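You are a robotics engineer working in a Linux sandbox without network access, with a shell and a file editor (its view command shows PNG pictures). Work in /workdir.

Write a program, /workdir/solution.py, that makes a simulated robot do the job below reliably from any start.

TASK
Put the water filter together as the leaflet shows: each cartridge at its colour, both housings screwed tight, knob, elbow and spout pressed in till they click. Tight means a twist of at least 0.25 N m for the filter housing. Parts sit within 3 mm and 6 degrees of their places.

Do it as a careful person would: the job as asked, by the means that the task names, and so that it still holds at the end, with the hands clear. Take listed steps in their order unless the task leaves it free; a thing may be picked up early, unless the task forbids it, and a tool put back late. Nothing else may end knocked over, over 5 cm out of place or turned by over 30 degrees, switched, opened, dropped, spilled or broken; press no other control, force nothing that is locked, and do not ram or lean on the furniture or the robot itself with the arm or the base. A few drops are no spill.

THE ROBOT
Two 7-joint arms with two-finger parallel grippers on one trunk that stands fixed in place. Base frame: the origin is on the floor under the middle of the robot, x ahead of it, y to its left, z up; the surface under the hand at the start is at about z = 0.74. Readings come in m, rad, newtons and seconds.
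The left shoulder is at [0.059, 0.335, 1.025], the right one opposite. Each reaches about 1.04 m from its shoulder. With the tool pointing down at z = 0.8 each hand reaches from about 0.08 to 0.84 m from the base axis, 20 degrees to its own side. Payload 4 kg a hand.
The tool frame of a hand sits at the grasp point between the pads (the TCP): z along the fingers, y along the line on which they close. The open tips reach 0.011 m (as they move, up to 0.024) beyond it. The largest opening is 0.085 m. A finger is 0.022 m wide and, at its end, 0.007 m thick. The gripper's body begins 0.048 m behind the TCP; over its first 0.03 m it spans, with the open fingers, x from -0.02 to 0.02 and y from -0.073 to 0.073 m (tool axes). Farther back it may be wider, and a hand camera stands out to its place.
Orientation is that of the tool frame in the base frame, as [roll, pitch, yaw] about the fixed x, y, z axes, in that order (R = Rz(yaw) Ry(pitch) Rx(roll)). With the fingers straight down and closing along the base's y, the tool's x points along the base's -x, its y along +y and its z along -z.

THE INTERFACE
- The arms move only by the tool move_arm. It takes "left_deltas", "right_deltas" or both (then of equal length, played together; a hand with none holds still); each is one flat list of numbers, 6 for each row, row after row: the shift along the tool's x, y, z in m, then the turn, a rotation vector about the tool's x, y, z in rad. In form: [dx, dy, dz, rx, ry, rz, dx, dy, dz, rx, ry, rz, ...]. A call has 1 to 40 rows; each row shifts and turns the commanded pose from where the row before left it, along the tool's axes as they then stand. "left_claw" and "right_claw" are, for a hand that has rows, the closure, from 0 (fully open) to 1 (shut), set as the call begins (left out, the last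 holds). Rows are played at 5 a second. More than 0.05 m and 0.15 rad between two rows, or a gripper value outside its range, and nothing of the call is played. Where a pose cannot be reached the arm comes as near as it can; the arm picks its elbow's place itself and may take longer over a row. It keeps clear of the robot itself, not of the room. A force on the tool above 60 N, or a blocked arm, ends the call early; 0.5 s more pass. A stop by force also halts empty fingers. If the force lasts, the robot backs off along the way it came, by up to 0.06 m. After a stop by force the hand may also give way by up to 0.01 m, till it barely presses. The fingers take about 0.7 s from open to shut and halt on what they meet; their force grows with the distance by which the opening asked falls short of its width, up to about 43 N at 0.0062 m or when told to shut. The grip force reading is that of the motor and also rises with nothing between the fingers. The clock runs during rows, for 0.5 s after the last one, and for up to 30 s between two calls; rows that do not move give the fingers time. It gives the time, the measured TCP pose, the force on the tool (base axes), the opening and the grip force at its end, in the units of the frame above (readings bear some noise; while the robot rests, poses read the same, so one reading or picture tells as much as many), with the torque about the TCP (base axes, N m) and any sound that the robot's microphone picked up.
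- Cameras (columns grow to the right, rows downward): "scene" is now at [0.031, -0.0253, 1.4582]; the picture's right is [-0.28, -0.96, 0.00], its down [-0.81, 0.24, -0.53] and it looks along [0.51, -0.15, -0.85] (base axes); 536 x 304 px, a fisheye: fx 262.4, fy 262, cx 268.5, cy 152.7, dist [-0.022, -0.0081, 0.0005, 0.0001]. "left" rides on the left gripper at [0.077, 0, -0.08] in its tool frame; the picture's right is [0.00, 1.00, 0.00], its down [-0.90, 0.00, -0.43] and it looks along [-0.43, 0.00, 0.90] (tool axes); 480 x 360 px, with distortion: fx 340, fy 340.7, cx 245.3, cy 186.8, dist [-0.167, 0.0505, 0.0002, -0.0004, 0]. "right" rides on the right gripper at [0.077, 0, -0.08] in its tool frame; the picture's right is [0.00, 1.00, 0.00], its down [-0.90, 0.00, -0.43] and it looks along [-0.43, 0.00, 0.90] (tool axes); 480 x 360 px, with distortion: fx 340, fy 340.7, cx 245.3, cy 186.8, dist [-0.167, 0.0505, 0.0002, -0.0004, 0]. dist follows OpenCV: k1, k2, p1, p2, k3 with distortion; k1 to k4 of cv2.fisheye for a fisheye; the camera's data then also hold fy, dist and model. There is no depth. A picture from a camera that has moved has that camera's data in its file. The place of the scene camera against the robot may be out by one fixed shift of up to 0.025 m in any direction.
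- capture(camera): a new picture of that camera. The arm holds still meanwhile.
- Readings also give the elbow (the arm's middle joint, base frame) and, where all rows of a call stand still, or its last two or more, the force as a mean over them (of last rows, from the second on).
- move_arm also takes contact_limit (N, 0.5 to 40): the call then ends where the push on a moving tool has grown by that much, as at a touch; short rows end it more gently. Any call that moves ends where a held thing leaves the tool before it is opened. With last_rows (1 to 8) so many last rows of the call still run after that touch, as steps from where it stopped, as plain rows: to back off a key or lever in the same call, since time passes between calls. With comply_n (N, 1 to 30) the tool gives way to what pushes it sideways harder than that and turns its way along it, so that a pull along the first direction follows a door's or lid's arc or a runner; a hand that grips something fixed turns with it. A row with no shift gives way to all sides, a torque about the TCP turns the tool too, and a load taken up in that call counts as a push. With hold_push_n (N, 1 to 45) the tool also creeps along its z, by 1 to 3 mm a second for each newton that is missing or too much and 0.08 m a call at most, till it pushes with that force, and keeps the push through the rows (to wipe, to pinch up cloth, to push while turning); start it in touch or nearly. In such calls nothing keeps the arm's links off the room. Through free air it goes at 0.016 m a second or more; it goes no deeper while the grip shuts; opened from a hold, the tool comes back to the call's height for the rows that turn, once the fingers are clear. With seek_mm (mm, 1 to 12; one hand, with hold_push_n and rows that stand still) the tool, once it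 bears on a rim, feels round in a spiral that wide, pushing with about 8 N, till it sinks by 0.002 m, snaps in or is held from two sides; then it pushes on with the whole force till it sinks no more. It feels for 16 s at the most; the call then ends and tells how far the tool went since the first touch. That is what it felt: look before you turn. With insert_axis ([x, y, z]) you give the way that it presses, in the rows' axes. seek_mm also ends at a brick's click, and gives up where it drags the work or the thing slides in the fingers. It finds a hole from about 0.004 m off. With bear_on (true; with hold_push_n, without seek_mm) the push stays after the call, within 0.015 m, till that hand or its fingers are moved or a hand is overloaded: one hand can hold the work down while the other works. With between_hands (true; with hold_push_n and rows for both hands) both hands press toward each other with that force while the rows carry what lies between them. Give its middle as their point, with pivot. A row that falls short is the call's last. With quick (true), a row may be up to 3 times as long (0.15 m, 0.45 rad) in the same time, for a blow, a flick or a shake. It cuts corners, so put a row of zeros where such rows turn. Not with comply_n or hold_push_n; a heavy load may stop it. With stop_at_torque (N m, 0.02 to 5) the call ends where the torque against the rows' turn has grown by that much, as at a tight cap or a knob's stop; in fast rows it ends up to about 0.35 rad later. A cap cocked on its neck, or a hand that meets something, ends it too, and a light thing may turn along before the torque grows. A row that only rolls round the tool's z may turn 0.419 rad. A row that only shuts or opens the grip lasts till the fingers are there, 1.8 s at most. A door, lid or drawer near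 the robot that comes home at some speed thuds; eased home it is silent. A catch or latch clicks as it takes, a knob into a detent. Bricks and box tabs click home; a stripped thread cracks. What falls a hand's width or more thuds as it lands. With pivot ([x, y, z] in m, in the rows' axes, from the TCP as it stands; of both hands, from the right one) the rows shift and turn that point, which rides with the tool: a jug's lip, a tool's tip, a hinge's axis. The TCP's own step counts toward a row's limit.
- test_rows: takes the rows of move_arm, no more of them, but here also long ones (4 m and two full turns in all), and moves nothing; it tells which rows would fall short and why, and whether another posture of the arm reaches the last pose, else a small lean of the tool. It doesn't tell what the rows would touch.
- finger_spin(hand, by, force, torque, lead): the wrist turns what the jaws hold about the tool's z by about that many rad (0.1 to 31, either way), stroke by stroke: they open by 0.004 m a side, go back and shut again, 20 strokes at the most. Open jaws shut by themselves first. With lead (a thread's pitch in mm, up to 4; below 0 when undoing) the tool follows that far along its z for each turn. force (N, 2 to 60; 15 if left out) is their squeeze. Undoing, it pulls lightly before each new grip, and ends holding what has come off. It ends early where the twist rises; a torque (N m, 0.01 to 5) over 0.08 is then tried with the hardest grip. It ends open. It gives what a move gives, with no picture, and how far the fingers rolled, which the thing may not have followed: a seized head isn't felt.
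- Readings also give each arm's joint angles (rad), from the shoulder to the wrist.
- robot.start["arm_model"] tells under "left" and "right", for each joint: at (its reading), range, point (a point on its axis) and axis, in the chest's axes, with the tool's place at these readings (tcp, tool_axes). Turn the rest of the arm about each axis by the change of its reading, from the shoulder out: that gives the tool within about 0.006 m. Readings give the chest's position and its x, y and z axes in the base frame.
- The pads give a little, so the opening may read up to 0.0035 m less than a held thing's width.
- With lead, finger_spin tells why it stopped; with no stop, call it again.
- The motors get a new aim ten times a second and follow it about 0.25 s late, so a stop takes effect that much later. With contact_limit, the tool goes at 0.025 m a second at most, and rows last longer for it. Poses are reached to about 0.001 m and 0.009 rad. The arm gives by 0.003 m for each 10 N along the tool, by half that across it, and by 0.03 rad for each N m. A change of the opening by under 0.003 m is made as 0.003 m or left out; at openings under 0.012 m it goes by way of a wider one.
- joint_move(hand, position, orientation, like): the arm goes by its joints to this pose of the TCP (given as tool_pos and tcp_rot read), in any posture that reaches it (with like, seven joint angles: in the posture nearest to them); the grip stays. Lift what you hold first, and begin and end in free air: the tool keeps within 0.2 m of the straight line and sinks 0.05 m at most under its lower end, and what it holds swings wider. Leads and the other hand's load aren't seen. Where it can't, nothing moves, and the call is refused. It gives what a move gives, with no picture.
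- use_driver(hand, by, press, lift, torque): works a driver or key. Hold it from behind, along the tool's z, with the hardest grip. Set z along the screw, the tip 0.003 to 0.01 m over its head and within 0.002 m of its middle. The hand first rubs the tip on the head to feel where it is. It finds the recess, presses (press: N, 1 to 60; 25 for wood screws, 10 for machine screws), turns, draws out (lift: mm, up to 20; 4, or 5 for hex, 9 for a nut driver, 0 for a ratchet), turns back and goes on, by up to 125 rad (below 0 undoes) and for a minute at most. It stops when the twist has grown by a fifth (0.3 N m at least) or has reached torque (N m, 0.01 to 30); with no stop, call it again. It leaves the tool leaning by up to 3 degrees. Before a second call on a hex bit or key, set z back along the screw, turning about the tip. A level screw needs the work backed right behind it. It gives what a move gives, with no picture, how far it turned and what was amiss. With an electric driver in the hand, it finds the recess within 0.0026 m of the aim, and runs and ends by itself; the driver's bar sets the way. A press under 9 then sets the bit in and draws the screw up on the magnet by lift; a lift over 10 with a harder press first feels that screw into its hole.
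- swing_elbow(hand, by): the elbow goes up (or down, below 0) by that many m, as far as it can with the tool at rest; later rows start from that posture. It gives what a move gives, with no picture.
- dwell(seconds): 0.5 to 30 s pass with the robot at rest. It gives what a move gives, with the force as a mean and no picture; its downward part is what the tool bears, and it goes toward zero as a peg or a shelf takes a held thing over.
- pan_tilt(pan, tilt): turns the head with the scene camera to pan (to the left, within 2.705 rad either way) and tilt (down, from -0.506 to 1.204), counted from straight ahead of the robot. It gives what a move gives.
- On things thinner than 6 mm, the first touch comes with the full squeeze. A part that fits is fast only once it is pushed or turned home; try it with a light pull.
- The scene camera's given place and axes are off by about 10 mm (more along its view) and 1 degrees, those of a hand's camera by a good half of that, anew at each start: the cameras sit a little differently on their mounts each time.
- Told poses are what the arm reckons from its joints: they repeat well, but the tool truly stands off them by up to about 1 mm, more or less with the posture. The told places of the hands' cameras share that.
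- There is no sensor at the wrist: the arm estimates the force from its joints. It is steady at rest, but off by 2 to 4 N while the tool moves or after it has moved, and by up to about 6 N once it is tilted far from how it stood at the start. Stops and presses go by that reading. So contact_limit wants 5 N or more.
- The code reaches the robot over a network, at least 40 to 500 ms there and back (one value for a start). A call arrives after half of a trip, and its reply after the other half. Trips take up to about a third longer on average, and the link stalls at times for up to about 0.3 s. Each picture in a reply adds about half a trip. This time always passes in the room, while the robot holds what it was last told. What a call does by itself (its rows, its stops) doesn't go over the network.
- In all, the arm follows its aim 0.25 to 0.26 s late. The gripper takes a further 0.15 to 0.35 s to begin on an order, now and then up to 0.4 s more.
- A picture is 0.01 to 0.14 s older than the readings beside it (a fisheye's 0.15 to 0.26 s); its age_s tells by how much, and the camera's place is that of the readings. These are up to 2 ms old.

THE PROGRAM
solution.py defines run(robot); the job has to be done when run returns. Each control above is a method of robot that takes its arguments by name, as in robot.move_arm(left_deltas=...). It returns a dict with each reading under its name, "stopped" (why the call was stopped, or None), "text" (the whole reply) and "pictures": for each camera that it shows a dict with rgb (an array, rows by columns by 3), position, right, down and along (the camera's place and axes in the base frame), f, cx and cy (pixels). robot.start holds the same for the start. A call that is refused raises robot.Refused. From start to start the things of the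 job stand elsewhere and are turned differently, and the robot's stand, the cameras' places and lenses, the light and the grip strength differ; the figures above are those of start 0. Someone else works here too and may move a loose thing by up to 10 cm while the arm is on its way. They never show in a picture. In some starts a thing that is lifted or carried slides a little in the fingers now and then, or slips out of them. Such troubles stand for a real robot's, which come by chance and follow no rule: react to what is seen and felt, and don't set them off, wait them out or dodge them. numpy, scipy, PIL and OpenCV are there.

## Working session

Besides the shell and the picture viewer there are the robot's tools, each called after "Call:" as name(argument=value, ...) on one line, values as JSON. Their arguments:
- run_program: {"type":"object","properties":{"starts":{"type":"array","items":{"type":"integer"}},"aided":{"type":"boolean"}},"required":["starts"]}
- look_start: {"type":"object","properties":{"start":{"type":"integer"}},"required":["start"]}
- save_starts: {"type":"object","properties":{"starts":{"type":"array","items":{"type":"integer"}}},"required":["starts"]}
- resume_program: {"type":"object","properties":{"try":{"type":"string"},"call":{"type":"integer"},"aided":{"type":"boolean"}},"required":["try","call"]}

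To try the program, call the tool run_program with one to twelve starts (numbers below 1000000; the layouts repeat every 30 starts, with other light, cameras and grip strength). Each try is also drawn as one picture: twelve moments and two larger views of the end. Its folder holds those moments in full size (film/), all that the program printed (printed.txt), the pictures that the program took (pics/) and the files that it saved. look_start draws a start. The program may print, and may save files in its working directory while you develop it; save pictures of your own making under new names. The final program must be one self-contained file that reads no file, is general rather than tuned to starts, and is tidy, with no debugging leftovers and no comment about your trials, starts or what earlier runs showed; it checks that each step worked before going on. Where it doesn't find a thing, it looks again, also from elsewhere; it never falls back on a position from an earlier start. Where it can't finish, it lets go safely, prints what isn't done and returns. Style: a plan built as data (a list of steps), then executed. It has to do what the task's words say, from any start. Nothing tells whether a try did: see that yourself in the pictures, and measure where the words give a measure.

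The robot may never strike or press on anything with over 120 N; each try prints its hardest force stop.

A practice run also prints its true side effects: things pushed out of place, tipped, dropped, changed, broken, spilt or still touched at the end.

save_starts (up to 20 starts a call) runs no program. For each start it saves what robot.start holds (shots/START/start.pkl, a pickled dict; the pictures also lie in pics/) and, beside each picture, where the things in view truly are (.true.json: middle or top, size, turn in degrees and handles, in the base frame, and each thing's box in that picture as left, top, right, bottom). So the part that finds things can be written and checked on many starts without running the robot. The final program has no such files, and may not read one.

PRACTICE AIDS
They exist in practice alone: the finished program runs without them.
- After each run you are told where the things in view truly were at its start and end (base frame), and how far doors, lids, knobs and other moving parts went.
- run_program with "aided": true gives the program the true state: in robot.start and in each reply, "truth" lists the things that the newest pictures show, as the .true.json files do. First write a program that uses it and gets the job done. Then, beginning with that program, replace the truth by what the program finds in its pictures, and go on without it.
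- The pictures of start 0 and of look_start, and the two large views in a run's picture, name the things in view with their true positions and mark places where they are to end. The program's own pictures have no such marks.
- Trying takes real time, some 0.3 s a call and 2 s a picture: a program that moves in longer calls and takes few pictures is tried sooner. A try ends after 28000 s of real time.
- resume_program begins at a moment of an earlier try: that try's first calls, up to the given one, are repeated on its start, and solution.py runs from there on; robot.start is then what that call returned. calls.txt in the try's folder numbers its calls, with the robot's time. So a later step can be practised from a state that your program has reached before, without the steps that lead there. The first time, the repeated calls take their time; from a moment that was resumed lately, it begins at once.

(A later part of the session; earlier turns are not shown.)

```bash
cd /workdir; cat src/75_job*
```

```text
# ---------------------------------------------------------------- the work

STROKE, TWIST = 2.1, 0.5
DEEPER = {SEAL: 0.003, CENTRER: 0.0015}

# Ways of the closed fingertips at a sealing ring: how far out from its seat towards its high side, and how high.
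WIPE, NUDGE = mm((21, 23), (21, 18.5), (24, 14), (25, 6)), mm((-50, 20), (-50, 2), (-30, 2))


def deviation(T, seat, kind):
    """How far a pose is from a seat: sideways, upwards, in its tilt and, unless the kind is round, in its turn."""
    D = inverse(seat) @ T
    return np.hypot(*D[:2, 3]), D[2, 3], angle_between(D[:3, 2], UP), 0.0 if kind.round else np.arctan2(D[1, 0], D[0, 0])


class Job(Lookout):
    """Takes the parts up and fits them to the base."""

    def seat_of(self, step):
        return self.scene.base.T @ pose(p=mm(*step.seat))

    def at_seat(self, step, within):
        """The parts of the step's kind that are known to lie no farther than this beside its seat."""
        return [part for part in self.scene.parts if part.kind is step.kind and part.T is not None
                and deviation(part.T, self.seat_of(step), part.kind)[0] < within]

    def turned(self, step, T, angle):
        """A pose turned clockwise about a seat's axis, and lowered as by a thread."""
        axis = self.seat_of(step)
        return axis @ pose(about(2, -angle), -0.0005 * angle * UP) @ inverse(axis) @ T

    def look_at_seat(self, hand, step, height, wanted=2, keep_clear=()):
        """Views of a spot over a seat from so many sides, each set right by what it shows of the base.

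        This hand stays where it is, the other one goes round if need be.
        """
        point, helper = mm(*step.seat) + height * UP, self.other(hand)
        spots = apply(self.scene.base.T, [point, point - min(height, 0.02) * UP])
        views = [self.view(one) for one in (hand, helper)[:wanted] if one.faces(spots[0])]
        shown = self.scene.track_base(views, point)
        while len(shown) < wanted and len(views) < 4 and self.watch(helper, spots, [view.eye for view in views], keep_clear):
            views.append(self.view(helper))
            shown = self.scene.track_base(shown + views[-1:], point)
        if not shown:
            self.base_lost = True
            raise Mishap("the base is not where it was")
        return shown

    # Picking up, passing on and putting down.

    def close_in(self, hand, part, grip, distances, locate):
        """Nears a part along the fingers, measuring its place anew before each leg, and grips it."""
        for distance in distances:
            locate()
            if hand.feel(backed(part.T @ grip.T, distance)) > 0.004:
                raise Mishap(f"the {hand.side} hand met something on its way to the {part.kind.name}")
        hand.shut(grip.width)

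    def take(self, hand, part, grip):
        way_out, views, planned = FITTINGS[part.kind].way_out, [], part.middle
        settled = part.T[2, 2] > 0.9995 and part.kind is not SEAL or part.kind.stem and abs(part.T[2, 2]) < 0.01

        def locate():
            views.append(self.view(hand))
            share = self.scene.track(part, views, STANDING if settled else LYING)
            if not share or np.linalg.norm(part.middle - planned) > 0.007:
                raise (Moved if share > 0.6 else Mishap)(f"the {part.kind.name} is not where it was")

        self.park(self.other(hand))
        hand.jaws(grip.opening)
        self.travel(hand, way_out(part.T @ grip.T))
        try:
            self.close_in(hand, part, grip, (0.035, -DEEPER.get(part.kind, 0.0)), locate)
        except Mishap as trouble:
            if not isinstance(trouble, Moved):
                hand.shunned.append(part.T @ grip.T)
                part.lose()
            raise
        part.fast = self.scene.on_base(part) and hand.feel(shifted(hand.T, 0.015 * UP), force=12.0) > 0.006
        if part.fast:
            hand.jaws(grip.opening)
            raise Mishap(f"the {part.kind.name} is held fast")
        part.rest = part.T[:3, :3]
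        hand.part, hand.grip, hand.refuge = part, grip, way_out(part.T @ grip.T)[-1]
        hand.retreat()

    def let_go(self, hand, release):
        """Opens the jaws, gives way to whatever they meet in that, and draws back."""
        hand.part, before = None, hand.T
        hand.jaws(hand.grip.width + release)
        hand.rows(difference(before, hand.T) * (0, 1.3, 0, 0, 0, 0))
        hand.refuge = backed(hand.T, 0.075)
        hand.retreat()

    def measure_grip(self, hand, views):
        part = hand.part
        part.T = hand.T @ inverse(hand.grip.T)
        if not self.scene.track(part, views, HELD, hand.T[:3, :3]):
            raise Mishap(f"the {part.kind.name} cannot be made out in the fingers")
        hand.grip = hand.grip._replace(T=inverse(part.T) @ hand.T)

    def hand_over(self, giver, grip):
        """Holds the part out, so that the other hand takes it with this grip."""
        taker, part, count = self.other(giver), giver.part, 4000
        spots = pose(Rotation.random(count, self.chance).as_matrix(),
                     self.chance.uniform(mm(430, -150, 880), mm(700, 150, 1080), (count, 3)))
        ways = {giver: lambda T: [T, backed(T, 0.075)], taker: lambda T: [backed(T, 0.09), T]}
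        cost = 3 * spots[:, 2, 3]
        for hand, held in (giver, giver.grip), (taker, grip):
            usable = np.isfinite(cost)
            tools = spots[usable] @ held.T
            cost[usable] += rated(hand, tools[None], [held[1:]], ways[hand], self.fixtures(part), 1.9, 0.03)[0]
            cost[usable] += 10 * np.maximum(0.15 - hand.outward * backed(tools, hand.arm.hand)[:, 1, 3], 0)
        if not np.isfinite(cost.min()):
            raise Mishap("the hands find no place to meet")
        self.park(taker)
        self.travel(giver, ways[giver](spots[cost.argmin()] @ giver.grip.T))
        taker.jaws(grip.opening)
        self.travel(taker, ways[taker](part.T @ grip.T))
        self.close_in(taker, part, grip, (0.03, 0.0), lambda: self.measure_grip(giver, list(map(self.view, self.hands))))
        taker.part, taker.grip, taker.refuge = part, grip, None
        self.let_go(giver, FITTINGS[part.kind].release)

    def set_down(self, hand, planner=None):
        """Lays the held part on a free spot of the board; with a planner, on one from which it can be fitted."""
        part, board, count = hand.part, self.scene.board, 1500
        kind, fitting, upright = part.kind, FITTINGS[part.kind], self.chance.random(count) < 0.3
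        R = any_turns(count, self.chance) @ np.where(upright[:, None, None], np.eye(3), part.rest)
        T = pose(R, apply(board.T, self.chance.uniform(mm(-260, -120, 0), mm(260, 80, 0), (count, 3))) - R @ kind.middle)
        foot, lowest = ((apply(T, balls[:, :3])[..., 2] - balls[:, 3]).min(axis=1)
                        for balls in (kind.balls, carried(hand.grip.T, hand.balls())))
        T = shifted(T, (TABLE_HEIGHT + BOARD_TOP / 1000 + 0.002 - lowest)[:, None] * UP)
        obstacles = self.fixtures(part)
        around = Solids(self.scene.solids(part, board)[1:] + board.solids()[2:])
        room = (around.distance(apply(T, kind.balls[:, :3]), 0.1) - kind.balls[:, 3]).min(axis=1)
        cost = rated(hand, (T @ hand.grip.T)[None], [hand.grip[1:]], fitting.way_out, obstacles, 1.65, 0.0)[0]
        cost += np.where((room > 0.015) & (foot < lowest + 0.02), 200 * (foot - lowest) - 15 * room, np.inf)
        cost += upright * (3.0 if kind.stem else 0.3)
        cost += 4 * np.linalg.norm(T[:, :2, 3] - mm(550, 0), axis=1) + self.chance.random(count) * 0.5
        best = [k for k in np.argsort(cost)[:12] if np.isfinite(cost[k])]
        if not best:
            raise Mishap(f"there is no free spot for the {kind.name}")
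        spot = T[next((k for k in best if planner and np.isfinite(planner.best_pick(T[k], obstacles)[0])), best[0])]
        tool = spot @ hand.grip.T
        self.park(self.other(hand))
        self.travel(hand, fitting.way_out(tool)[::-1])
        hand.feel(shifted(tool, -0.003 * UP))
        self.let_go(hand, fitting.release)
        views = [self.view(hand)]
        if self.scene.track(part, views, ADRIFT):
            part.T = self.scene.fit(part, part.T, views).T
        else:
            part.lose()

    # Fitting.

    def fetch(self, step, planner):
        """Picks up the part of the step's kind that suits its seat best; returns the hand that holds it."""
        options = []
        for part in self.at_seat(step, 0.04) or self.at_seat(step, np.inf):
            cost, hand, grip = planner.best_pick(part.T, self.fixtures(part))
            if hand is None:
                cost, hand, grip = planner.any_pick(part.T, self.fixtures(part), self.chance)
                cost += 10
            towards_seat = np.sign(step.seat[0]) * place(inverse(self.scene.base.T), part.middle)[0]
            options.append((cost - 6 * towards_seat, hand, part, grip))
        _, hand, part, grip = min(options, key=lambda option: option[0])
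        if hand is None:
            part.lose()
            raise Mishap(f"there is no way to grip the {part.kind.name}")
        self.take(hand, part, grip)
        return hand

    def bring(self, step):
        """Gets a part to the step's seat, passing it from hand to hand or laying it down anew if need be."""
        planner = Planner(self.hands, FITTINGS[step.kind], self.seat_of(step))
        for _ in range(5):
            hand = next((hand for hand in self.hands if hand.part), None)
            if hand is None:
                self.find_lost(step.kind)
                hand = self.fetch(step, planner)
            part, obstacles = hand.part, self.fixtures(hand.part)
            cost, tool = planner.best_seating(hand, hand.grip, obstacles)
            passing, grip = planner.best_taking(self.other(hand), hand.grip, obstacles) if cost > 1.5 else (np.inf, None)
            if passing < cost:
                self.hand_over(hand, grip)
            elif np.isfinite(cost):
                self.insert(hand, step, tool)
                return part
            else:
                self.set_down(hand, planner)
        raise Mishap(f"the {step.kind.name} could not be got into a grip that fits")

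    def hover(self, hand, tools, height):
        """Takes the held part to this height over its seat, for the first of these seating poses that can be reached."""
        fitting = FITTINGS[hand.part.kind]
        cost = hand.rate(fitting.way_in(np.array(tools))[1:3], hand_balls(hand.width), self.fixtures(hand.part),
                         fitting.room - 0.002)
        tool = next(compress(tools, np.isfinite(cost)), None)
        if tool is None:
            raise Mishap(f"the {hand.part.kind.name} has shifted in the fingers")
        hand.feel(shifted(tool, height * UP))
        return tool

    def line_up(self, hand, step, height, keep_clear):
        """Brings the held part right over its seat, at this height; returns the tool's pose that would seat it."""
        part = hand.part
        for _ in range(4):
            self.measure_grip(hand, self.look_at_seat(hand, step, height, 2, keep_clear))
            seat = self.seat_of(step)
            if part.kind.round:
                seat = pose(frame(seat[:3, 2], part.T[:3, 0]), seat[:3, 3])
            aside, above, tilt, turn = deviation(part.T, seat, part.kind)
            askew = max(tilt, abs(turn))
            as_held = [shifted(hand.T, seat[:3, 3] - part.T[:3, 3])] if askew < 0.06 else []
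            tool = self.hover(hand, [seat @ hand.grip.T] + as_held, height)
            if aside < 0.0018 and askew < 0.04 and above < height + 0.006:
                break
        return tool

    def true_up(self, hand, step, tool, height, keep_clear):
        """Turns the held part to point the right way, as seen from above; returns the tool's pose that would seat it."""
        part, watcher, seat = hand.part, self.other(hand), self.seat_of(step)
        top = part.kind.probes[np.argsort(part.kind.probes[:, 2])[-4:], :3]
        if self.watch(watcher, apply(part.T, top), apply(seat, [(9, 0, 0)] + [(0, 9, 0)] * 3), keep_clear, 0.85):
            for _ in range(3):
                turned = part.T @ pose(about(2, [-0.3, -0.15, 0.15, 0.3]))
                if self.scene.track(part, [self.view(watcher)], SEATED, elsewhere=turned) < 0.55:
                    break
                turn = deviation(part.T, seat, part.kind)[3]
                hand.grip = hand.grip._replace(T=inverse(seat) @ self.turned(step, tool, turn))
                tool = self.hover(hand, [seat @ hand.grip.T], height)
                if abs(turn) < 0.04:
                    break
        return tool

    def lower(self, hand, tool, height, enough, push=0):
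        """Lowers the held part towards this height over its seat; if it sticks, feels for the way in, and then pushes."""
        def sticks():
            return hand.T[2, 3] > tool[2, 3] + enough

        hand.feel(shifted(tool, height * UP))
        if sticks():
            hand.seek()
            hand.feel(pose(tool[:3, :3], np.r_[hand.T[:2, 3], tool[2, 3] + height]))
        if sticks() and push:
            hand.push(min(push, 25))
        if sticks():
            raise Mishap(f"the {hand.part.kind.name} did not go in")

    def insert(self, hand, step, tool):
        part, fitting, watcher = hand.part, FITTINGS[step.kind], self.other(hand)
        way, seat = fitting.way_in(tool), self.seat_of(step)
        swept = [item for T in way[1:] for item in hand_solids(T, hand.width + 0.01)]
        self.park(watcher)
        self.travel(hand, way)
        heights = *fitting.entries, fitting.entries[0] + max(part.kind.heart[2] * bool(part.kind.stem), 0.015)
        self.watch(watcher, [place(seat, height * UP) for height in heights], [(way[1] @ hand.mount)[:3, 3]], swept)
        for entry, following in zip(fitting.entries, (*fitting.entries[1:], None)):
            tool = self.line_up(hand, step, entry + 0.004, swept)
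            if following:
                self.lower(hand, tool, following + 0.004, following + 0.01)
        if part.kind is SPOUT:
            tool = self.true_up(hand, step, tool, entry + 0.004, swept)
        self.lower(hand, tool, fitting.rest - 0.003, fitting.sunk, fitting.push)
        if fitting.push and not part.fast:
            hand.push(fitting.push)
        self.let_go(hand, fitting.release)

    def inspect(self, part, step):
        """Measures where a part lies that has been let go at its seat; how it is turned shows best from above."""
        heart = place(self.seat_of(step), part.kind.heart)
        hand = min(self.hands, key=lambda hand: np.linalg.norm(hand.T[:3, 3] - heart))
        if not part.kind.round:
            top = place(self.seat_of(step), 2 * part.kind.middle[2] * UP)
            self.aim_camera(hand, top, top + 0.17 * UP + LEEWAY / 2, 20 * np.linalg.norm(LEEWAY, axis=1))
        views = self.look_at_seat(hand, step, part.kind.heart[2])
        if not self.scene.track(part, views, SEATED if part.kind.stem else ADRIFT, elsewhere=[self.seat_of(step)]):
            part.lose()
            raise Mishap(f"the {part.kind.name} is not at its seat")

    # Finishing what is on its seat but not yet home.

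    def reach_over(self, part, step, offset, holds, gap, way=lambda T: [T]):
        """Brings the hand that is best placed just over a spot by a part's seat; returns it and the tool's pose there."""
        grips, seat = Grips(part.kind, holds, (gap,)), shifted(self.seat_of(step), offset)
        tools = seat @ grips.T
        costs = np.array([rated(hand, tools, grips.jaws, lambda T: [shifted(T, 0.06 * UP), *way(T)], self.fixtures(part), 0.8)
                          for hand in self.hands]) + grips.cost[:, None]
        if not np.isfinite(costs.min()):
            raise Mishap(f"no hand reaches the {part.kind.name} at its seat")
        side, *index = cheapest(costs)
        hand, grip = self.hands[side], grips.one(*index)
        self.park(self.other(hand))
        hand.jaws(grip.opening)
        self.travel(hand, [shifted(seat @ grip.T, 0.06 * UP), *way(seat @ grip.T)])
        self.look_at_seat(hand, step, 0.0, 1, hand_solids(seat @ grip.T, grip.opening))
        return hand, shifted(self.seat_of(step), offset) @ grip.T

    def slip_down(self, part, step):
        """Nudges a sealing ring that hangs beside its seat nearer, or wipes its high side over the edge of the boss."""
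        seat = self.seat_of(step)
        beside = deviation(part.T, seat, part.kind)[0] > 0.005
        out = unit((seat[:3, 3] - place(part.T, 0.024 * UP)) * (1, 1, 0))
        spots = [r * out + z * UP for r, z in (NUDGE if beside else WIPE)]
        hand, tool = self.reach_over(part, step, spots[1], from_above(0, 5.7, steepest=20), 0)
        first, *rest = (shifted(tool, spot - spots[1]) for spot in spots)
        hand.feel(first)
        hand.feel(*rest, step=0.002, force=8.0 if beside else 18.0)
        hand.retreat()

    def swivel(self, part, step, angle):
        """Turns an elbow clockwise in its port."""
        hand, tool = self.reach_over(part, step, 0.001 * UP, from_above(14.6, 36.5), 8)
        if hand.feel(shifted(tool, 0.02 * UP), tool) > 0.004:
            raise Mishap(f"the fingers did not get round the {part.kind.name}")
        opening, rest = hand.opening, hand.force
        hand.shut(0.0146)
        count = int(abs(angle) / 0.05) + 1
        hand.rows([hand.giving_way(rest)] + [difference(tool, self.turned(step, tool, angle / count))] * count)
        hand.jaws(opening)
        hand.retreat()

    def press_home(self, part, step):
        """Once a part points the right way, presses on its top till it clicks; a centring ring, till it is down."""
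        turn = deviation(part.T, self.seat_of(step), part.kind)[3]
        if abs(turn) > 0.045:
            return self.swivel(part, step, turn)
        hand, tool = self.reach_over(part, step, 0 * UP, FITTINGS[part.kind].presses, 0)
        clicks = hand.clicks
        hand.feel(shifted(tool, 0.015 * UP), shifted(tool, -0.003 * UP))
        if hand.clicks == clicks:
            hand.push(50.0)
        part.fast = part.fast or hand.clicks > clicks or part.kind is CENTRER and hand.T[2, 3] < tool[2, 3] + 0.0045
        hand.retreat()

    def screw_tight(self, part, step):
        """Turns a housing down its thread, stroke by stroke, till it bears a firm twist."""
        def arc(angle):
            count = int(abs(angle) / 0.135) + 1
            return [difference(tool, self.turned(step, tool, angle / count))] * count

        height = deviation(part.T, self.seat_of(step), part.kind)[1]
        hand, tool = self.reach_over(part, step, height * UP, from_above(48.5, 90, 14, steepest=20), 6,
                                     lambda T: [self.turned(step, T, angle) for angle in np.linspace(0, STROKE, 5)])
        if hand.feel(shifted(tool, 0.04 * UP), tool) > 0.004:
            raise Mishap("the fingers did not get round the housing")
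        opening = hand.opening
        for _ in range(16):
            idle, rest, start = hand.torque[2], hand.force, hand.T
            hand.shut(0.048)
            stuck = hand.rows([hand.giving_way(rest)] + arc(STROKE), stop_at_torque=TWIST)["stopped"]
            for _ in range(6 if stuck else 0):
                if hand.torque[2] - idle > 1.2 * TWIST:
                    break
                hand.rows(arc(0.012)[0] + hand.giving_way(rest) / 2)
            loaded, easing = hand.torque[2], hand.giving_way(rest)
            hand.jaws(opening)
            part.fast = bool(stuck) and loaded - hand.torque[2] > 0.75 * TWIST
            if part.fast:
                break
            hand.rows([easing] + arc(-np.linalg.norm(difference(start, hand.T)[3:]) if stuck else -STROKE))
        hand.refuge = shifted(hand.T, 0.06 * UP)
        hand.retreat()

    # Steps.

    def is_on(self, part, step):
        """Whether a part is on its guide, if not yet home."""
        aside, above, tilt, turn = deviation(part.T, self.seat_of(step), part.kind)
        widest, steepest = {SEAL: (0.014, 0.5), CENTRER: (0.005, 0.3)}.get(part.kind, (0.005, 0.15))
        return aside < widest and tilt < steepest and above < FITTINGS[part.kind].sunk + 0.003 and abs(turn) < 0.5

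    def is_home(self, part, step):
        aside, above, tilt, turn = deviation(part.T, self.seat_of(step), part.kind)
        if step.fastened:
            return part.fast and max(aside, abs(above)) < 0.004 and max(tilt, abs(turn)) < 0.15
        return aside < 0.003 and -0.005 < above < 0.002 and tilt < 0.09

    def advance(self, step, afresh):
        """Does what a step still lacks, and checks it; afresh, a part that lies on the seat is taken up again."""
        if self.base_lost:
            self.find_base()
        for hand in self.hands:
            if hand.part and afresh:
                self.set_down(hand)
        part = None
        if not any(hand.part for hand in self.hands):
            self.find_lost(step.kind)
            part = next(iter(self.at_seat(step, 0.016)), None)
        if part:
            self.inspect(part, step)
        stuck = part and not part.fast and (not step.finish or afresh and part.kind not in (CENTRER, HOUSING))
        if not part or not self.is_home(part, step) and (stuck or not self.is_on(part, step)):
            part = self.bring(step)
            self.inspect(part, step)
        for _ in range(3):
            if step.finish and self.is_on(part, step) and not self.is_home(part, step):
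                step.finish(self, part, step)
                self.inspect(part, step)
        if not self.is_home(part, step):
            raise Mishap(f"the {part.kind.name} is not home")
        self.scene.join(part, pose(p=mm(*step.seat)))

    def recover(self):
        """Takes both hands back into free air."""
        self.keep_above(None)
        for hand in self.hands:
            if hand.part is None and hand.width < hand.opening - 0.002:
                hand.jaws(hand.opening)
            if hand.refuge is not None and np.linalg.norm(hand.T[:3, 3] - hand.refuge[:3, 3]) > 0.005:
                hand.play([hand.refuge], 0.02)

    def withdraw(self):
        """Lays down what is still held, and takes the hands clear."""
        for hand in self.hands:
            if hand.part:
                self.set_down(hand)
        for hand in self.hands:
            self.park(hand)
```

```bash
cd /workdir; cat src/60_motion* src/80_plan*
```

```text
# ---------------------------------------------------------------- motion

SWIVELS = (0.0, 0.45, 0.9)
TRUNK = post(0, 0, 0, 1200, 200, BLACK) + post(0, 0, 1200, 1580, 130, BLACK)


class Mishap(Exception):
    """Something did not go as planned; the step has to be taken up anew."""


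class NoWay(Mishap):
    """A hand finds no way to where it should go, and has not moved."""


class Moved(Mishap):
    """A part has been seen clearly, but in another place than the plan was made for."""


def tool_pose(reading, side):
    return pose(Rotation.from_euler("xyz", reading[side + "_tcp_rot"]).as_matrix(), reading[side + "_tool_pos"])


class Hand:
    """One arm with its gripper and camera.

    While it holds a part, grip is the tool's pose in that part's frame with the jaws' widths.
    Its refuge is a free pose that it can return to along a straight line, and idle the force that it read there.
    It shuns the poses in which it has failed to pick something up.
    """

    def __init__(self, robot, side, readings):
        start = robot.start
        self.robot, self.side, self.readings = robot, side, readings
        self.arm = Arm(start["arm_model"][side], pose(np.transpose(start["chest axes"]), start["chest position"]))
        self.outward = np.sign(self.arm.shoulder[1])
        self.camera = Camera(start["pictures"][side])
        self.mount = inverse(self.T) @ View(self.camera, start["pictures"][side]).told
        self.part = self.grip = self.refuge = None
        self.opening, self.clicks, self.idle, self.shunned = FULL_OPENING, 0, self.force, []

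    @property
    def T(self):
        return tool_pose(self.readings, self.side)

    @property
    def q(self):
        return np.array(self.readings[self.side + "_joint angles"])

    @property
    def width(self):
        return float(np.clip(self.readings[self.side + "_gripper_width"], 0.0, FULL_OPENING))

    @property
    def force(self):
        return np.array(self.readings[self.side + "_wrist_force"])

    @property
    def torque(self):
        return np.array(self.readings[self.side + "_ft_torque"])

    def solids(self):
        """The hand and its arm, as something that hides things and stands in the other arm's way."""
        _, elbow, wrist = self.arm.forward(self.q)
        links = rod(1000 * self.arm.shoulder, 1000 * elbow, 55, BLACK) + rod(1000 * elbow, 1000 * wrist, 50, BLACK)
        return hand_solids(self.T, self.width) + links

    def balls(self):
        """Balls, in the tool's frame, that fill the hand and what it holds."""
        own = hand_balls(self.width)
        return own if self.part is None else np.r_[own, carried(inverse(self.grip.T), self.part.kind.balls)]

    def faces(self, point):
        """Whether a point lies near enough before the camera to be measured."""
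        p = place(inverse(self.T @ self.mount), point)
        return p[2] < 0.35 and self.camera.inside(self.camera.project(p), -60)

    # Planning.

    def gaps(self, T, elbow, wrist, balls, obstacles):
        """The room round each of the hand's balls and along the arm, for a stack of postures."""
        along = np.array([0.0, 0.2, 0.4, 0.6, 0.8, 1.0])[:, None]
        links = elbow[..., None, :] + along * (wrist - elbow)[..., None, :]
        small = balls[:, 3] < 0.015
        return np.concatenate([obstacles.distance(apply(T, balls[small, :3]), 0.05) - balls[small, 3],
                               obstacles.distance(apply(T, balls[~small, :3])) - balls[~small, 3] - 0.003,
                               obstacles.distance(links) - 0.06], axis=-1)

    def postures(self, paths):
        """For straight paths of tool poses (n, k, 4, 4): the cost of the best posture, its joints, elbow and wrist."""
        q, elbow, wrist, spare = (np.array(a) for a in zip(*(self.arm.sketch(paths, self.outward * swivel)
                                                             for swivel in SWIVELS)))
        margin = np.minimum(self.arm.margin(q), np.abs(q[..., 5]) - 0.1).min(axis=-1)
        spare, jump = spare.min(axis=-1), np.abs(np.diff(q, axis=-2, prepend=q[..., :1, :])).max(axis=(-1, -2))
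        cost = (np.maximum(0.6 - margin, 0) + 15 * np.maximum(0.04 - spare, 0) + 2 * np.maximum(1 - spare / 0.025, 0) ** 2
                + 0.1 * jump + 0.04 * np.abs(q[..., 0, :] - self.q).max(axis=-1) + 0.1 * np.abs(np.array(SWIVELS) - 0.4)[:, None])
        cost[(margin < 0.15) | (spare < 0.008) | (jump > 1.2)] = np.inf
        pick = cost.argmin(axis=0), np.arange(len(paths))
        return cost[pick], q[pick], elbow[pick], wrist[pick]

    def rate(self, path, balls, obstacles, room=0.0007):
        """A cost for each of n paths, given as a list of stacks (n, 4, 4); endless where one cannot be followed."""
        paths, balls = np.stack(path, axis=1), balls[np.argsort(balls[:, 3])]
        cost, _, elbow, wrist = self.postures(paths)
        usable, fine = np.flatnonzero(np.isfinite(cost)), np.sum(balls[:, 3] < 0.004)
        for chunk in np.array_split(usable, len(usable) // 150 + 1):
            gaps = self.gaps(paths[chunk], elbow[chunk], wrist[chunk], balls, obstacles).min(axis=1)
            crowding = np.sum(np.maximum(1 - (gaps - room) / (0.007 + max(room, 0)), 0) ** 2, axis=1)
            cost[chunk] += np.where(gaps.min(axis=1, initial=1.0) > room, 0.25 * np.sqrt(crowding), np.inf)
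            cost[chunk] += 3 * np.maximum(1 - gaps[:, fine:].min(axis=1) / 0.01, 0) ** 2
            cost[chunk] += 25 * (0.04 - gaps[:, -6:].min(axis=1))
        return cost

    def route(self, goal, obstacles, chance):
        """Joint angles to pass on a way to the goal, found by growing a tree from either end.

        The way keeps clear of each group of obstacles, and comes close to one only where an end is close to it.
        """
        balls = self.balls()

        def room(q):
            return np.transpose([self.gaps(*self.arm.forward(q), balls, group).min(axis=-1) for group in obstacles])

        def free(a, b):
            q = np.linspace(a, b, int(np.linalg.norm((b - a) * [6, 6, 5, 5, 3, 3, 1]) / 0.1) + 3)
            from_ends = np.linalg.norm(q[:, None] - ends, axis=2, keepdims=True)
            needed = np.minimum(0.022, (end_room - 0.003 + 0.04 * from_ends).min(axis=1))
            return all(np.all(room(q[k::6]) > needed[k::6]) for k in (2, 5, 0, 3, 1, 4) if k < len(q))

        def sprout(q, towards):
            """A posture near q: with the tool higher up, or on the way to another one."""
            if chance.random() < 0.6:
                T = self.arm.forward(q)[0]
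                step = chance.normal(size=3) * 0.025 + chance.uniform(0, 0.15) * UP
                return self.arm.solve(backed(shifted(T, step), chance.uniform(-0.03, 0.06)), q)
            q = q + chance.random(7) * chance.random() * (towards - q)
            return q + chance.normal(size=7) * chance.uniform(0.03, 0.3) * [0.5, 0.5, 0.5, 0.7, 1, 1, 1]

        ends = np.array([self.q, goal])
        end_room = room(ends)
        trees = [[[q]] for q in ends]
        way = list(ends) if free(*ends) else None
        for turn in range(600):
            if way:
                break
            own, other = trees[turn % 2], trees[1 - turn % 2]
            stem = own[chance.integers(len(own))]
            aim = sprout(stem[-1], ends[1 - turn % 2])
            if aim is None or self.arm.margin(aim) < 0.1 or self.arm.sketch(self.arm.forward(aim)[0])[3] < 0.01:
                continue
            if free(stem[-1], aim):
                own.append(stem + [aim])
                nearest = sorted(other, key=lambda branch: np.linalg.norm(branch[-1] - aim))[:2]
                way = next(((own[-1] + branch[::-1])[::1 if turn % 2 == 0 else -1]
                            for branch in (other[0], *nearest) if free(aim, branch[-1])), None)
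        if not way:
            raise NoWay(f"no free way for the {self.side} hand")
        legs = []
        while len(way) > 1:
            way = way[next(k for k in range(len(way) - 1, 0, -1) if k == 1 or free(way[0], way[k])):]
            legs.append(way[0])
        return legs

    # Moving.

    def call(self, control, **arguments):
        reply = getattr(self.robot, control)(**arguments)
        self.readings.update(reply)
        part, click = self.part, "snap" in str(reply.get("heard"))
        self.clicks += click
        if part:
            part.T, part.fast = self.T @ inverse(self.grip.T), part.fast or click
            if self.width < self.grip.width - 0.0045:
                self.part = None
                part.lose()
                raise Mishap(f"the {part.kind.name} slipped out of the fingers")
        return reply

    def rows(self, rows, **options):
        return self.call("move_arm", **{self.side + "_deltas": np.ravel(rows).tolist()}, **options)

    def swing(self, q, splits=4):
        """Goes straight through the joints' space, in legs that keep the tool near a straight line."""
        tools = self.arm.forward(np.linspace(self.q, q, 11))[0]
        track, T = tools[:, :3, 3], tools[-1]
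        bow = np.linalg.norm(track - np.linspace(track[0], track[-1], 11), axis=1).max()
        if bow < 0.12 and track[:, 2].min() > min(track[0, 2], track[-1, 2]) - 0.03 or not splits:
            try:
                reply = self.call("joint_move", hand=self.side, position=T[:3, 3].tolist(), like=list(map(float, q)),
                                  orientation=Rotation.from_matrix(T[:3, :3]).as_euler("xyz").tolist())
            except self.robot.Refused:
                reply = None if splits else self.play(tools[1:], 0.03)
            if reply and reply["stopped"]:
                raise Mishap(f"the {self.side} arm was stopped: {reply['stopped']}")
            if reply:
                return
        self.swing((self.q + q) / 2, splits - 1)
        self.swing(q, splits - 1)

    def play(self, poses, step, turn=0.14, **options):
        """Moves the tool through these poses along straight lines, in rows no longer than step and turn."""
        rows, A = [], self.T
        for B in poses:
            shift, spin = np.split(difference(A, B), 2)
            n = int(max(np.linalg.norm(shift) / step, np.linalg.norm(spin) / turn)) + 1
            rows += [np.r_[shift @ rotation(spin * k / n) / n, spin / n] for k in range(n)]
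            A = B
        for first in range(0, len(rows), 40):
            reply = self.rows(rows[first:first + 40], **options)
            if reply["stopped"]:
                break
        return reply

    def slide(self, T, within=0.002, step=0.03):
        """Moves straight to a pose through free air, and makes up for what is missing."""
        for _ in range(3):
            reply = self.play([T], step)
            if reply["stopped"]:
                raise Mishap(f"the {self.side} arm was stopped: {reply['stopped']}")
            error = np.linalg.norm(difference(self.T, T) * [1, 1, 1, 0.05, 0.05, 0.05])
            if error < within:
                return
        if error > 0.005:
            raise Mishap(f"the {self.side} hand fell short of its aim")

    def retreat(self):
        self.slide(self.refuge, within=0.012)

    def feel(self, *poses, step=0.005, force=8.0):
        """Moves through poses till something is touched; returns how far short of the last one that was."""
        self.play(poses, step, contact_limit=force)
        return np.linalg.norm(self.T[:3, 3] - poses[-1][:3, 3])

    def seek(self):
        """Feels round in a small spiral for the way down."""
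        self.rows(np.zeros((6, 6)), hold_push_n=9.0, seek_mm=3.5, insert_axis=(-self.T[2, :3]).tolist())

    def push(self, most):
        """Presses straight down, ever harder, till something clicks or the force is that great, and eases off."""
        aim, clicks = self.T, self.clicks
        for _ in range(40):
            load = self.force - self.idle
            if self.clicks > clicks or load[2] > most:
                break
            shift = np.r_[0.0001 * load[:2], -0.0015]
            if self.rows(np.r_[shift @ aim[:3, :3], 0, 0, 0])["stopped"]:
                return
            aim = shifted(aim, shift)
        self.rows(np.r_[difference(aim, self.T)[:3], 0, 0, 0])

    def giving_way(self, rest):
        """The row that takes the level load off the tool which has come on since it read this force."""
        return np.r_[0.00013 * ((self.force - rest) * (1, 1, 0)) @ self.T[:3, :3], 0, 0, 0]

    def shut(self, width):
        """Grips something that should be this wide."""
        self.rows(np.zeros(6), **{self.side + "_claw": 1.0})
        if abs(self.width - width) > 0.004:
            raise Mishap(f"the {self.side} hand closed to {1000 * self.width:.0f} mm, not to {1000 * width:.0f} mm")

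    def jaws(self, width):
        self.opening = width
        self.rows(np.zeros(6), **{self.side + "_claw": float(np.clip(1 - width / FULL_OPENING, 0, 1))})
# ---------------------------------------------------------------- the plan

# A seat is given in the base's frame (mm). A fastened part counts as home only after its click, press or twist.
Step = namedtuple("Step", "title kind seat finish fastened", defaults=(None, False))
WHITE_BOSS, ORANGE_BOSS = BOSSES["pleated"], BOSSES["resin"]
PLAN = [
    Step("sealing ring round the white boss", SEAL, (*WHITE_BOSS, DECK), Job.slip_down),
    Step("sealing ring round the orange boss", SEAL, (*ORANGE_BOSS, DECK), Job.slip_down),
    Step("pleated cartridge on the white boss", PLEATED, (*WHITE_BOSS, 58)),
    Step("resin cartridge on the orange boss", RESIN, (*ORANGE_BOSS, 58)),
    Step("centring ring on the pleated cartridge", CENTRER, (*WHITE_BOSS, 140), Job.press_home, True),
    Step("centring ring on the resin cartridge", CENTRER, (*ORANGE_BOSS, 140), Job.press_home, True),
    Step("housing screwed over the pleated cartridge", HOUSING, (*WHITE_BOSS, 48), Job.screw_tight, True),
    Step("housing screwed over the resin cartridge", HOUSING, (*ORANGE_BOSS, 48), Job.screw_tight, True),
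    Step("knob clicked onto the valve", KNOB, (*VALVE, 50), Job.press_home, True),
    Step("elbow clicked into the blue port", ELBOW, (*INLET, 46), Job.press_home, True),
    Step("spout clicked into the chrome port", SPOUT, (*OUTLET, 46), None, True),
]
ATTEMPTS = 10


def persist(job, title, action, attempts):
    """Tries an action, which is told the attempt's number, till it passes its own checks."""
    for attempt in range(attempts):
        try:
            job.recover()
            action(attempt)
            return True
        except (Mishap, job.robot.Refused, ValueError, IndexError) as trouble:
            print(f"{title}: {trouble}")
    return False


def run(robot):
    job, to_do = Job(robot), list(PLAN)
    if persist(job, "survey", lambda attempt: job.survey(), 2):
        while to_do and persist(job, to_do[0].title, lambda attempt: job.advance(to_do[0], attempt % 3 == 2), ATTEMPTS):
            print("done:", to_do.pop(0).title)
    persist(job, "hands clear", lambda attempt: job.withdraw(), 3)
    for step in to_do:
        print("not done:", step.title)
```

```bash
cd /workdir; cat src/62_grips* src/70_lookout*
```

```text
# ---------------------------------------------------------------- ways to hold and to fit the parts

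SPINS = pose(about(2, np.arange(24) * np.pi / 12))
Grip = namedtuple("Grip", "T width opening")

# The pads, width apart and this deep from their tips, pinch the part at this height on its z or so far aside (mm).
# The tool leans from that z by each of the tilts (degrees), about the line on which the jaws close.
# Leaning pads that only press are set off by corner, so that their lower corner comes over the part's middle.
Hold = namedtuple("Hold", "width height depth tilts cost aside corner axes", defaults=(0.0, 0.0, 0.0, np.eye(4)))


def room_in(solids, poses, balls):
    """The least room between some solids and a set of balls, for each pose of these."""
    return (solids.distance(apply(poses, balls[:, :3]), 0.06) - balls[:, 3]).min(axis=-1)


def can_grip(kind, T, width, opening):
    """For tool poses in a part's frame: whether the open hand gets there, and then only the pads touch the part."""
    pads_shut = pad_balls(width)
    fits = room_in(kind.shape, T, hand_balls(width)[len(pads_shut):]) > 0.002
    if opening > width:
        for pad in np.split(pads_shut, 2):
            fits &= np.abs(room_in(kind.shape, T, pad) - 0.0007) < 0.0018
        for back in (0.0, 0.012, 0.03):
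            fits[fits] = room_in(kind.shape, backed(T[fits], back), hand_balls(opening)) > 0.003
    return fits


def foot_hidden(T):
    """A cost for a tool pose, in a part's frame, whose camera looks down along the part and misses its foot."""
    return 3 * max(0.5 - angle_between(place(T, mm(*HAND_CAMERA)), UP), 0)


class Grips:
    """Tool poses in a part's frame: a row for each way to hold it and, if it is round, a column for each turn."""

    def __init__(self, kind, holds, gaps=(12, 5)):
        self.kind, rows = kind, []
        for hold, gap in product(holds, gaps):
            width, opening = mm(hold.width, hold.width + 2 * gap)
            tilts = np.radians(sorted({side * tilt for tilt in hold.tilts for side in (-1, 1)} - {-180}))
            R = about(1, tilts) @ about(0, np.pi)
            pinch = mm(*((-hold.corner * np.sign(t), hold.aside, hold.height + 5.3 * abs(np.sin(t))) for t in tilts))
            T = hold.axes @ SPINS @ pose(R, pinch - (fingertip(width) - hold.depth / 1000) * R[:, :, 2])[:, None]
            T = T if kind.round else T.reshape(-1, 1, 4, 4)
            rows += [(t, (width, opening), hold.cost + 0.3 * (gap < gaps[0]) + foot_hidden(t[0]))
                     for t in T[can_grip(kind, T[:, 0], width, opening)]]
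        self.T, self.jaws, self.cost = map(np.array, zip(*rows))

    def one(self, row, column):
        return Grip(self.T[row, column], *self.jaws[row])

    def levelled(self, T):
        """The same grips, turned a little so that some close level on a part that lies at this pose."""
        x, y, z = T[2, :3]
        out = copy(self)
        out.T = pose(about(2, wrapped(len(SPINS) * np.arctan2(y, x)) / len(SPINS) * (abs(z) < 0.9))) @ self.T
        return out

    def varied(self, T, chance, count=9000):
        """Less neat grips for a part that lies awkwardly: slid along the pads and turned about the pinch."""
        tools = T @ self.T
        rows, columns = chance.choice(np.argwhere((tools[..., 2, 2] < -0.3) & (np.abs(tools[..., 2, 1]) < 0.4)), count).T
        step = chance.uniform(-1, 1, (count, 6)) * (0.006, 0, 0.0025, 0.13, 0.5, 0.13)
        out = copy(self)
        out.T, out.jaws = nudged(self.T[rows, columns], step, 0.018 * UP)[:, None], self.jaws[rows]
        out.cost = self.cost[rows] + np.linalg.norm(step * (60, 0, 100, 3, 0.5, 3), axis=1)
        keep = np.zeros(count, bool)
        for jaws in np.unique(out.jaws, axis=0):
            same = np.all(out.jaws == jaws, axis=1)
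            keep[same] = can_grip(self.kind, out.T[same, 0], *jaws)
        out.T, out.jaws, out.cost = out.T[keep], out.jaws[keep], out.cost[keep]
        return out


class Fitting:
    """How a kind of part goes to its seat; heights in mm above the seat.

    It meets a guide at each of its entries, counts as in once it has sunk so far, and is let go at rest by opening
    the jaws by release. If it is a push fit, the grip may push it with that force, and the fingertips press it so.
    """

    def __init__(self, kind, holds, entries, sunk, rest=0, release=10, push=0, presses=None, gaps=(12, 5), room=0.7):
        self.kind, self.holds, self.gaps, self.push, self.presses = kind, holds, gaps, push, presses
        self.entries, (self.sunk, self.rest, self.release, self.room) = mm(*entries), mm(sunk, rest, release, room)

    @cached_property
    def grips(self):
        return Grips(self.kind, self.holds, self.gaps)

    def way_in(self, tool):
        """The way of a tool that has this pose when its part is seated: down from above, and back."""
        resting = shifted(tool, self.rest * UP)
        return [shifted(tool, (self.entries[0] + 0.04) * UP), shifted(tool, self.entries[-1] * UP), resting,
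                backed(resting, 0.03), backed(resting, 0.075)]

    def way_out(self, tool):
        """The way of a tool that grips a part at this pose: in along the fingers, and up."""
        return [backed(tool, 0.1), backed(tool, 0.035), tool, shifted(tool, max(self.entries[0] + 0.03, 0.09) * UP)]


def from_above(width, height, depth=5.7, steepest=40, corner=0.0):
    return [Hold(width, height, depth, (tilt,), 0.012 * tilt, corner=corner) for tilt in range(0, steepest + 1, 10)]


def pressing(top, width=0):
    return from_above(width, top + 5.7, corner=6.5)


SIDEWAYS = 45, 60, 75, 90
CARTRIDGE_HOLDS = from_above(33.6, 66, 14) + [Hold(33.6, height, 13, SIDEWAYS) for height in (22, 42, 60)]
FITTINGS = {fitting.kind: fitting for fitting in (
    Fitting(SEAL, [Hold(6.5, 6.7, 5.7, (tilt,), 0.2 * tilt, side * 22.3) for tilt, side in product((0, 4, 8, 15), (-1, 1))],
            (14,), 19, rest=17.5, release=6.3, gaps=(7.5,), room=-3),
    Fitting(PLEATED, CARTRIDGE_HOLDS, (18,), 6),
    Fitting(RESIN, CARTRIDGE_HOLDS, (18,), 6),
    Fitting(CENTRER, from_above(41.8, 7, steepest=60), (10,), 8.5, push=28, presses=pressing(8, 15)),
    Fitting(HOUSING, from_above(48.5, 90, 14) + [Hold(48.5, height, 16, SIDEWAYS) for height in (42, 62, 82)],
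            (102, 10), 8.2, rest=6),
    Fitting(KNOB, from_above(24.8, 10) + [Hold(24.8, 5, 10, (45, 60, 90, 120, 150, 180), 0.3)], (13,), 6,
            push=30, presses=pressing(18)),
    Fitting(ELBOW, from_above(17.2, 23) + from_above(14.6, 36.5)
            + [Hold(17.2, 21.5, 5.5, (50, 60), 0.4), Hold(17.2, 11, 5.5, (80, 90, 100, 110, 120)),
               Hold(17.2, 10, 3.5, (80, 90, 100, 110, 120), 0.3), Hold(9.2, 1, 5.7, (135, 160, 180), 0.5),
               Hold(42.5, -4, 6, range(15, 180, 15), 0.3, axes=pose(about(1, -np.pi / 2), mm(0, 0, 21.25)))], (14,), 9,
            presses=pressing(42.5)),
    Fitting(SPOUT, [Hold(7.8, 40, 7, (20, 30, 40, 50, 60, 75)), Hold(7.8, 65, 3.5, (60, 90, 120), 0.8),
                    Hold(7.8, 85, 8, (0, 15), 1.2)], (14,), 9, push=52))}


def rated(hand, tools, jaws, way, obstacles, steepest, room=0.0007):
    """Costs of tool poses (n, m, 4, 4) with the way that each stands for; jaws are each row's shut and open width."""
    tilt = angle_between(tools[..., :3, 2], -UP)
    cost, jaws = np.full(tilt.shape, np.inf), np.asarray(jaws)
    for shut, opened in np.unique(jaws, axis=0):
        chosen = np.all(jaws == (shut, opened), axis=1)[:, None] & (tilt < steepest)
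        if chosen.any():
            cost[chosen] = hand.rate(way(tools[chosen]), np.r_[pad_balls(shut), hand_balls(opened)], obstacles, room)
    return cost + 0.35 * tilt ** 2


def cheapest(cost):
    return np.unravel_index(cost.argmin(), cost.shape)


class Planner:
    """Chooses hands and grips that bring a part of some kind to its seat, at once or from hand to hand."""

    def __init__(self, hands, fitting, seat):
        self.hands, self.fitting, self.seat, self.grips = hands, fitting, seat, fitting.grips
        self.seat_costs = {}

    def seating(self, hand, tools, widths, obstacles):
        jaws = np.c_[widths, widths + self.fitting.release]
        return rated(hand, self.seat @ tools, jaws, self.fitting.way_in, obstacles, 1.65, self.fitting.room)

    def best_seating(self, hand, grip, obstacles):
        """The cost and the tool's pose for seating a part that is held with this grip."""
        tools = (SPINS if self.fitting.kind.round else SPINS[:1]) @ grip.T
        cost = self.seating(hand, tools[None], np.array([grip.width]), obstacles)[0]
        return cost.min(), self.seat @ tools[cost.argmin()]

    def row_costs(self, hand, obstacles):
        """What it costs this hand to seat the part with each row of the grips."""
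        if hand not in self.seat_costs:
            self.seat_costs[hand] = self.seating(hand, self.grips.T, self.grips.jaws[:, 0], obstacles).min(axis=1)
        return self.seat_costs[hand]

    def best_taking(self, taker, held, obstacles):
        """The cost and the grip with which a hand takes over a part that is held like this, and seats it."""
        loose = held.width + self.fitting.release
        giver = Solids(hand_solids(held.T, held.width) + hand_solids(backed(held.T, 0.003), loose))
        costs = self.row_costs(taker, obstacles) + self.grips.cost + 1.5
        best = np.inf, None
        for row in np.argsort(costs):
            if costs[row] >= best[0]:
                break
            tools, balls = self.grips.T[row], np.r_[tuple(map(hand_balls, self.grips.jaws[row]))]
            room = room_in(giver, np.array([backed(tools, back) for back in (0.0, 0.015, 0.04)]), balls).min(axis=0)
            cost = costs[row] + np.where(room > 0.0025, 100 * np.maximum(0.01 - room, 0), np.inf)
            if cost.min() < best[0]:
                best = cost.min(), self.grips.one(row, cost.argmin())
        return best

    def picking(self, hand, T, grips, obstacles):
        """What it costs this hand to pick a part up from this pose with each of the grips."""
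        tools = T @ grips.T
        cost = rated(hand, tools, grips.jaws, self.fitting.way_out, obstacles, 1.1, 0.0)
        for T in hand.shunned:
            cost += 3 * np.exp(-2 * np.sum(((tools - T) * (1, 1, 1, 40)) ** 2, axis=(-1, -2)))
        return cost + grips.cost[:, None] + 2 * tools[..., 2, 1] ** 2

    def best_pick(self, T, obstacles):
        """The cost, the hand and the grip of the best pick from this pose that leads to the seat."""
        grips = self.grips.levelled(T)
        picks = {hand: self.picking(hand, T, grips, obstacles) for hand in self.hands}
        best = np.inf, None, None
        for hand, cost in picks.items():
            total = cost + self.row_costs(hand, obstacles)[:, None]
            if total.min() < best[0]:
                best = total.min(), hand, grips.one(*cheapest(total))
        for (hand, cost), taker in zip(picks.items(), self.hands[::-1]):
            for row in np.argsort(cost.min(axis=1))[:8]:
                if cost[row].min() + self.row_costs(taker, obstacles).min() + 1.5 >= best[0]:
                    break
                grip = grips.one(row, cost[row].argmin())
                total = cost[row].min() + self.best_taking(taker, grip, obstacles)[0]
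                if total < best[0]:
                    best = total, hand, grip
        return best

    def any_pick(self, T, obstacles, chance):
        """The cost, the hand and the grip of a pick that at least gets the part out of where it lies."""
        best = np.inf, None, None
        for grips, hand in product((self.grips.levelled(T), self.grips.varied(T, chance)), self.hands):
            cost = self.picking(hand, T, grips, obstacles)
            if cost.min(initial=np.inf) < best[0]:
                best = cost.min(), hand, grips.one(*cheapest(cost))
        return best


# ---------------------------------------------------------------- going places and looking

LEEWAY = mm((0, 0, 0), (-50, 0, 0), (-100, 0, 0), (0, 50, 0), (0, -50, 0), (0, 0, 40), (-60, 0, 40), (50, 0, 0),
            (-150, 0, 40))
DOME = np.array([distance * np.array([np.cos(up) * np.cos(around), np.cos(up) * np.sin(around), np.sin(up)])
                 for distance, up, around in product((0.21, 0.28), np.radians([25, 40, 55, 72]), np.arange(16) * np.pi / 8)])


class Lookout:
    """The two hands, as they move about over the scene and take pictures of it."""

    def __init__(self, robot):
        readings = dict(robot.start)
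        self.robot, self.chance = robot, np.random.default_rng(0)
        self.hands = [Hand(robot, side, readings) for side in ("left", "right")]
        self.scene = Scene(self.chance)
        self.unseen, self.base_lost = [], False

    def other(self, hand):
        return self.hands[1 - self.hands.index(hand)]

    def fixtures(self, *without):
        return Solids(TRUNK + self.unseen + self.scene.solids(*without))

    def obstacles(self, hand, more=()):
        return Solids(self.fixtures(hand.part).items + self.other(hand).solids() + list(more))

    def keep_above(self, height):
        """Sets the height under which things may stand that have not been found."""
        self.unseen = block((200, -900, 0), (1300, 900, 1000 * height), TABLE, 0) if height else []

    def travel(self, hand, way):
        """Takes a hand to the first of some poses, in a posture from which it can go on through the rest."""
        cost, q, _, _ = hand.postures(np.array([way]))
        q = hand.arm.solve(way[0], q[0, 0]) if np.isfinite(cost[0]) else None
        if q is None:
            raise NoWay(f"the {hand.side} hand does not reach that far")
        known = TRUNK + self.scene.solids(hand.part) + self.other(hand).solids()
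        route, hand.refuge = hand.route(q, [Solids(group) for group in (known, self.unseen) if group], self.chance), None
        for q in route:
            hand.swing(q)
        hand.refuge, hand.idle = hand.T, hand.force

    def park(self, hand, first=True):
        """Takes a hand out of the way, after the other one if that hems it in."""
        spot = mm(400, 480 * hand.outward, 1130)
        if np.linalg.norm(hand.T[:3, 3] - spot) > 0.02:
            T = pose(frame(-UP, (1, 0, 0)), spot) @ SPINS
            try:
                self.travel(hand, [T[hand.postures(T[:, None])[0].argmin()]])
            except NoWay:
                if not first:
                    raise
                self.park(self.other(hand), False)
                self.park(hand, False)

    def view(self, hand):
        picture = self.robot.capture(camera=hand.side)["pictures"][hand.side]
        return View(hand.camera, picture, hand.T, hand.solids() + self.other(hand).solids())

    def aim_camera(self, hand, target, eyes, costs, keep_clear=()):
        """Takes a hand's camera to the best of some places, facing the target; tells whether there was one."""
        rolls = SPINS[::2]
        T = (pose(frame(target - eyes), eyes)[:, None] @ rolls @ inverse(hand.mount)).reshape(-1, 4, 4)
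        cost = hand.rate([T], hand.balls(), self.obstacles(hand, keep_clear), 0.015) + np.repeat(costs, len(rolls))
        wrists = backed(T, hand.arm.hand)[:, :3, 3]
        apart = hand.outward * (wrists[:, 1] - backed(self.other(hand).T, hand.arm.hand)[1, 3])
        cost += np.where(apart > 0.08, 10 * np.maximum(0.22 - apart, 0), np.inf)
        for _ in range(3):
            best = cost.argmin()
            if not np.isfinite(cost[best]):
                break
            try:
                self.travel(hand, [T[best]])
                return True
            except NoWay:
                cost[np.linalg.norm(wrists - wrists[best], axis=1) < 0.12] = np.inf
        return False

    def tour(self, hand, stops):
        """The views from about these pairs of a target and an eye."""
        return [self.view(hand) for target, eye in stops
                if self.aim_camera(hand, target, eye + LEEWAY, 5 * np.linalg.norm(LEEWAY, axis=1))]

    def watch(self, hand, points, eyes_so_far, keep_clear=(), scale=1.0):
        """Takes a camera to where it sees some points freely, and from another side than the other eyes did."""
        target = np.mean(points, axis=0)
        spots = (np.array(points)[:, None] + 0.015 * np.r_[np.eye(3), -np.eye(3)[:2]]).reshape(-1, 3)
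        eyes, things = target + scale * DOME, Solids(self.scene.solids())
        hands = Solids(self.other(hand).solids() + list(keep_clear))
        costs = 3 * np.linalg.norm(DOME, axis=1) + 0.5 * unit(DOME)[:, 2]
        for k, eye in enumerate(eyes):
            rays, reach = unit(spots - eye), np.linalg.norm(spots - eye, axis=1)
            costs[k] += 3 * np.mean((things.cast(eye, rays)[0] < reach - 0.04) | (hands.cast(eye, rays)[0] < reach))
        for eye in eyes_so_far:
            costs += 1.5 * (unit(DOME) @ unit(eye - target)) ** 2
        return self.aim_camera(hand, target, eyes, costs, keep_clear)

    def wide_views(self, aside=0.0):
        stops = mm(((680, 50, 750), (480, 180, 1170)), ((740, 280, 750), (600, 180, 1150)),
                   ((520, 300, 750), (520, 440, 1170))) + aside * self.chance.normal(size=(3, 2, 3)) * (1, 1, 0)
        return [view for hand in self.hands for view in self.tour(hand, stops * (1, hand.outward, 1))]

    def close_views(self):
        """Views of both ends of the board, and of the base."""
        views, board = [], self.scene.board.T
        for hand in self.hands:
            side, middle = np.array([1, hand.outward, 1]), board[:3, 3]
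            far, near = apply(board, mm((230, -130, 10), (230, 80, 10)) * (np.sign(board[1, 0]) * hand.outward, 1, 1))
            stops = [(far, far + mm(-100, 80, 320) * side), (near, near + mm(40, -100, 320) * side)]
            stops += [(middle + mm(0, 30, 50) * side, middle + eye * side)
                      for eye in mm((0, -80, 270), (-80, 80, 270), (30, 150, 260))]
            views += self.tour(hand, stops)
            self.park(hand)
        return views

    def survey(self):
        """Finds the station, what stands round it and the loose parts."""
        scene = self.scene
        for hand in self.hands:
            if hand.T[2, 3] < 1.06:
                hand.slide(shifted(hand.T, (1.07 - hand.T[2, 3]) * UP))
        self.keep_above(1.012)
        for aside in (0.0, 0.04, 0.08):
            views = self.wide_views(aside)
            if scene.find_station(views) and scene.find_leaflet(views):
                break
        else:
            raise Mishap("the filter's base and its leaflet were not found")
        self.keep_above(0.905)
        views += self.close_views()
        scene.base.T, scene.board.T, _ = calibrate(views, scene.base.T, scene.board.T, (4, 3, 2, 2))
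        scene.find_tray(views)
        scene.find_all(scene.parts, views)
        self.keep_above(None)

    def views_round(self, point, count):
        """Views of a point from several sides."""
        views = []
        for hand in sorted(self.hands, key=lambda hand: -hand.outward * point[1]):
            self.park(self.other(hand))
            while len(views) < count and self.watch(hand, [point], [view.eye for view in views], scale=1.35):
                views.append(self.view(hand))
            if views:
                break
        return views

    def find_base(self):
        """Looks for the base again after it has been moved."""
        self.keep_above(0.93)
        for hand in self.hands:
            self.park(hand)
        views = self.wide_views(0.02)
        self.keep_above(None)
        if not self.scene.find_base(views):
            raise Mishap("the base was not found")
        self.base_lost = False

    def find_lost(self, needed):
        """Looks for the parts whose places are not known: round where each was last seen, and then all over.

        Only for a part of the needed kind is a search that failed made again.
        """
        scene = self.scene
        for part in [part for part in scene.parts if part.T is None and (part.kind is needed or not part.hunted)]:
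            part.hunted = True
            self.keep_above(0.86)
            views, near = [], part.last_seen
            if near is not None:
                near, part.last_seen = np.r_[near[:2], TABLE_HEIGHT + 0.03], None
                views = self.views_round(near, 3)
                scene.review(views, near)
            if not (views and scene.find(part, views, 0.3, near)):
                for hand in self.hands:
                    self.park(hand)
                scene.find_all([other for other in scene.parts if other.T is None], views + self.wide_views(0.03) + self.close_views())
            self.keep_above(None)
        if all(part.T is None for part in scene.parts if part.kind is needed):
            raise Mishap(f"the {needed.name} was not found")
```

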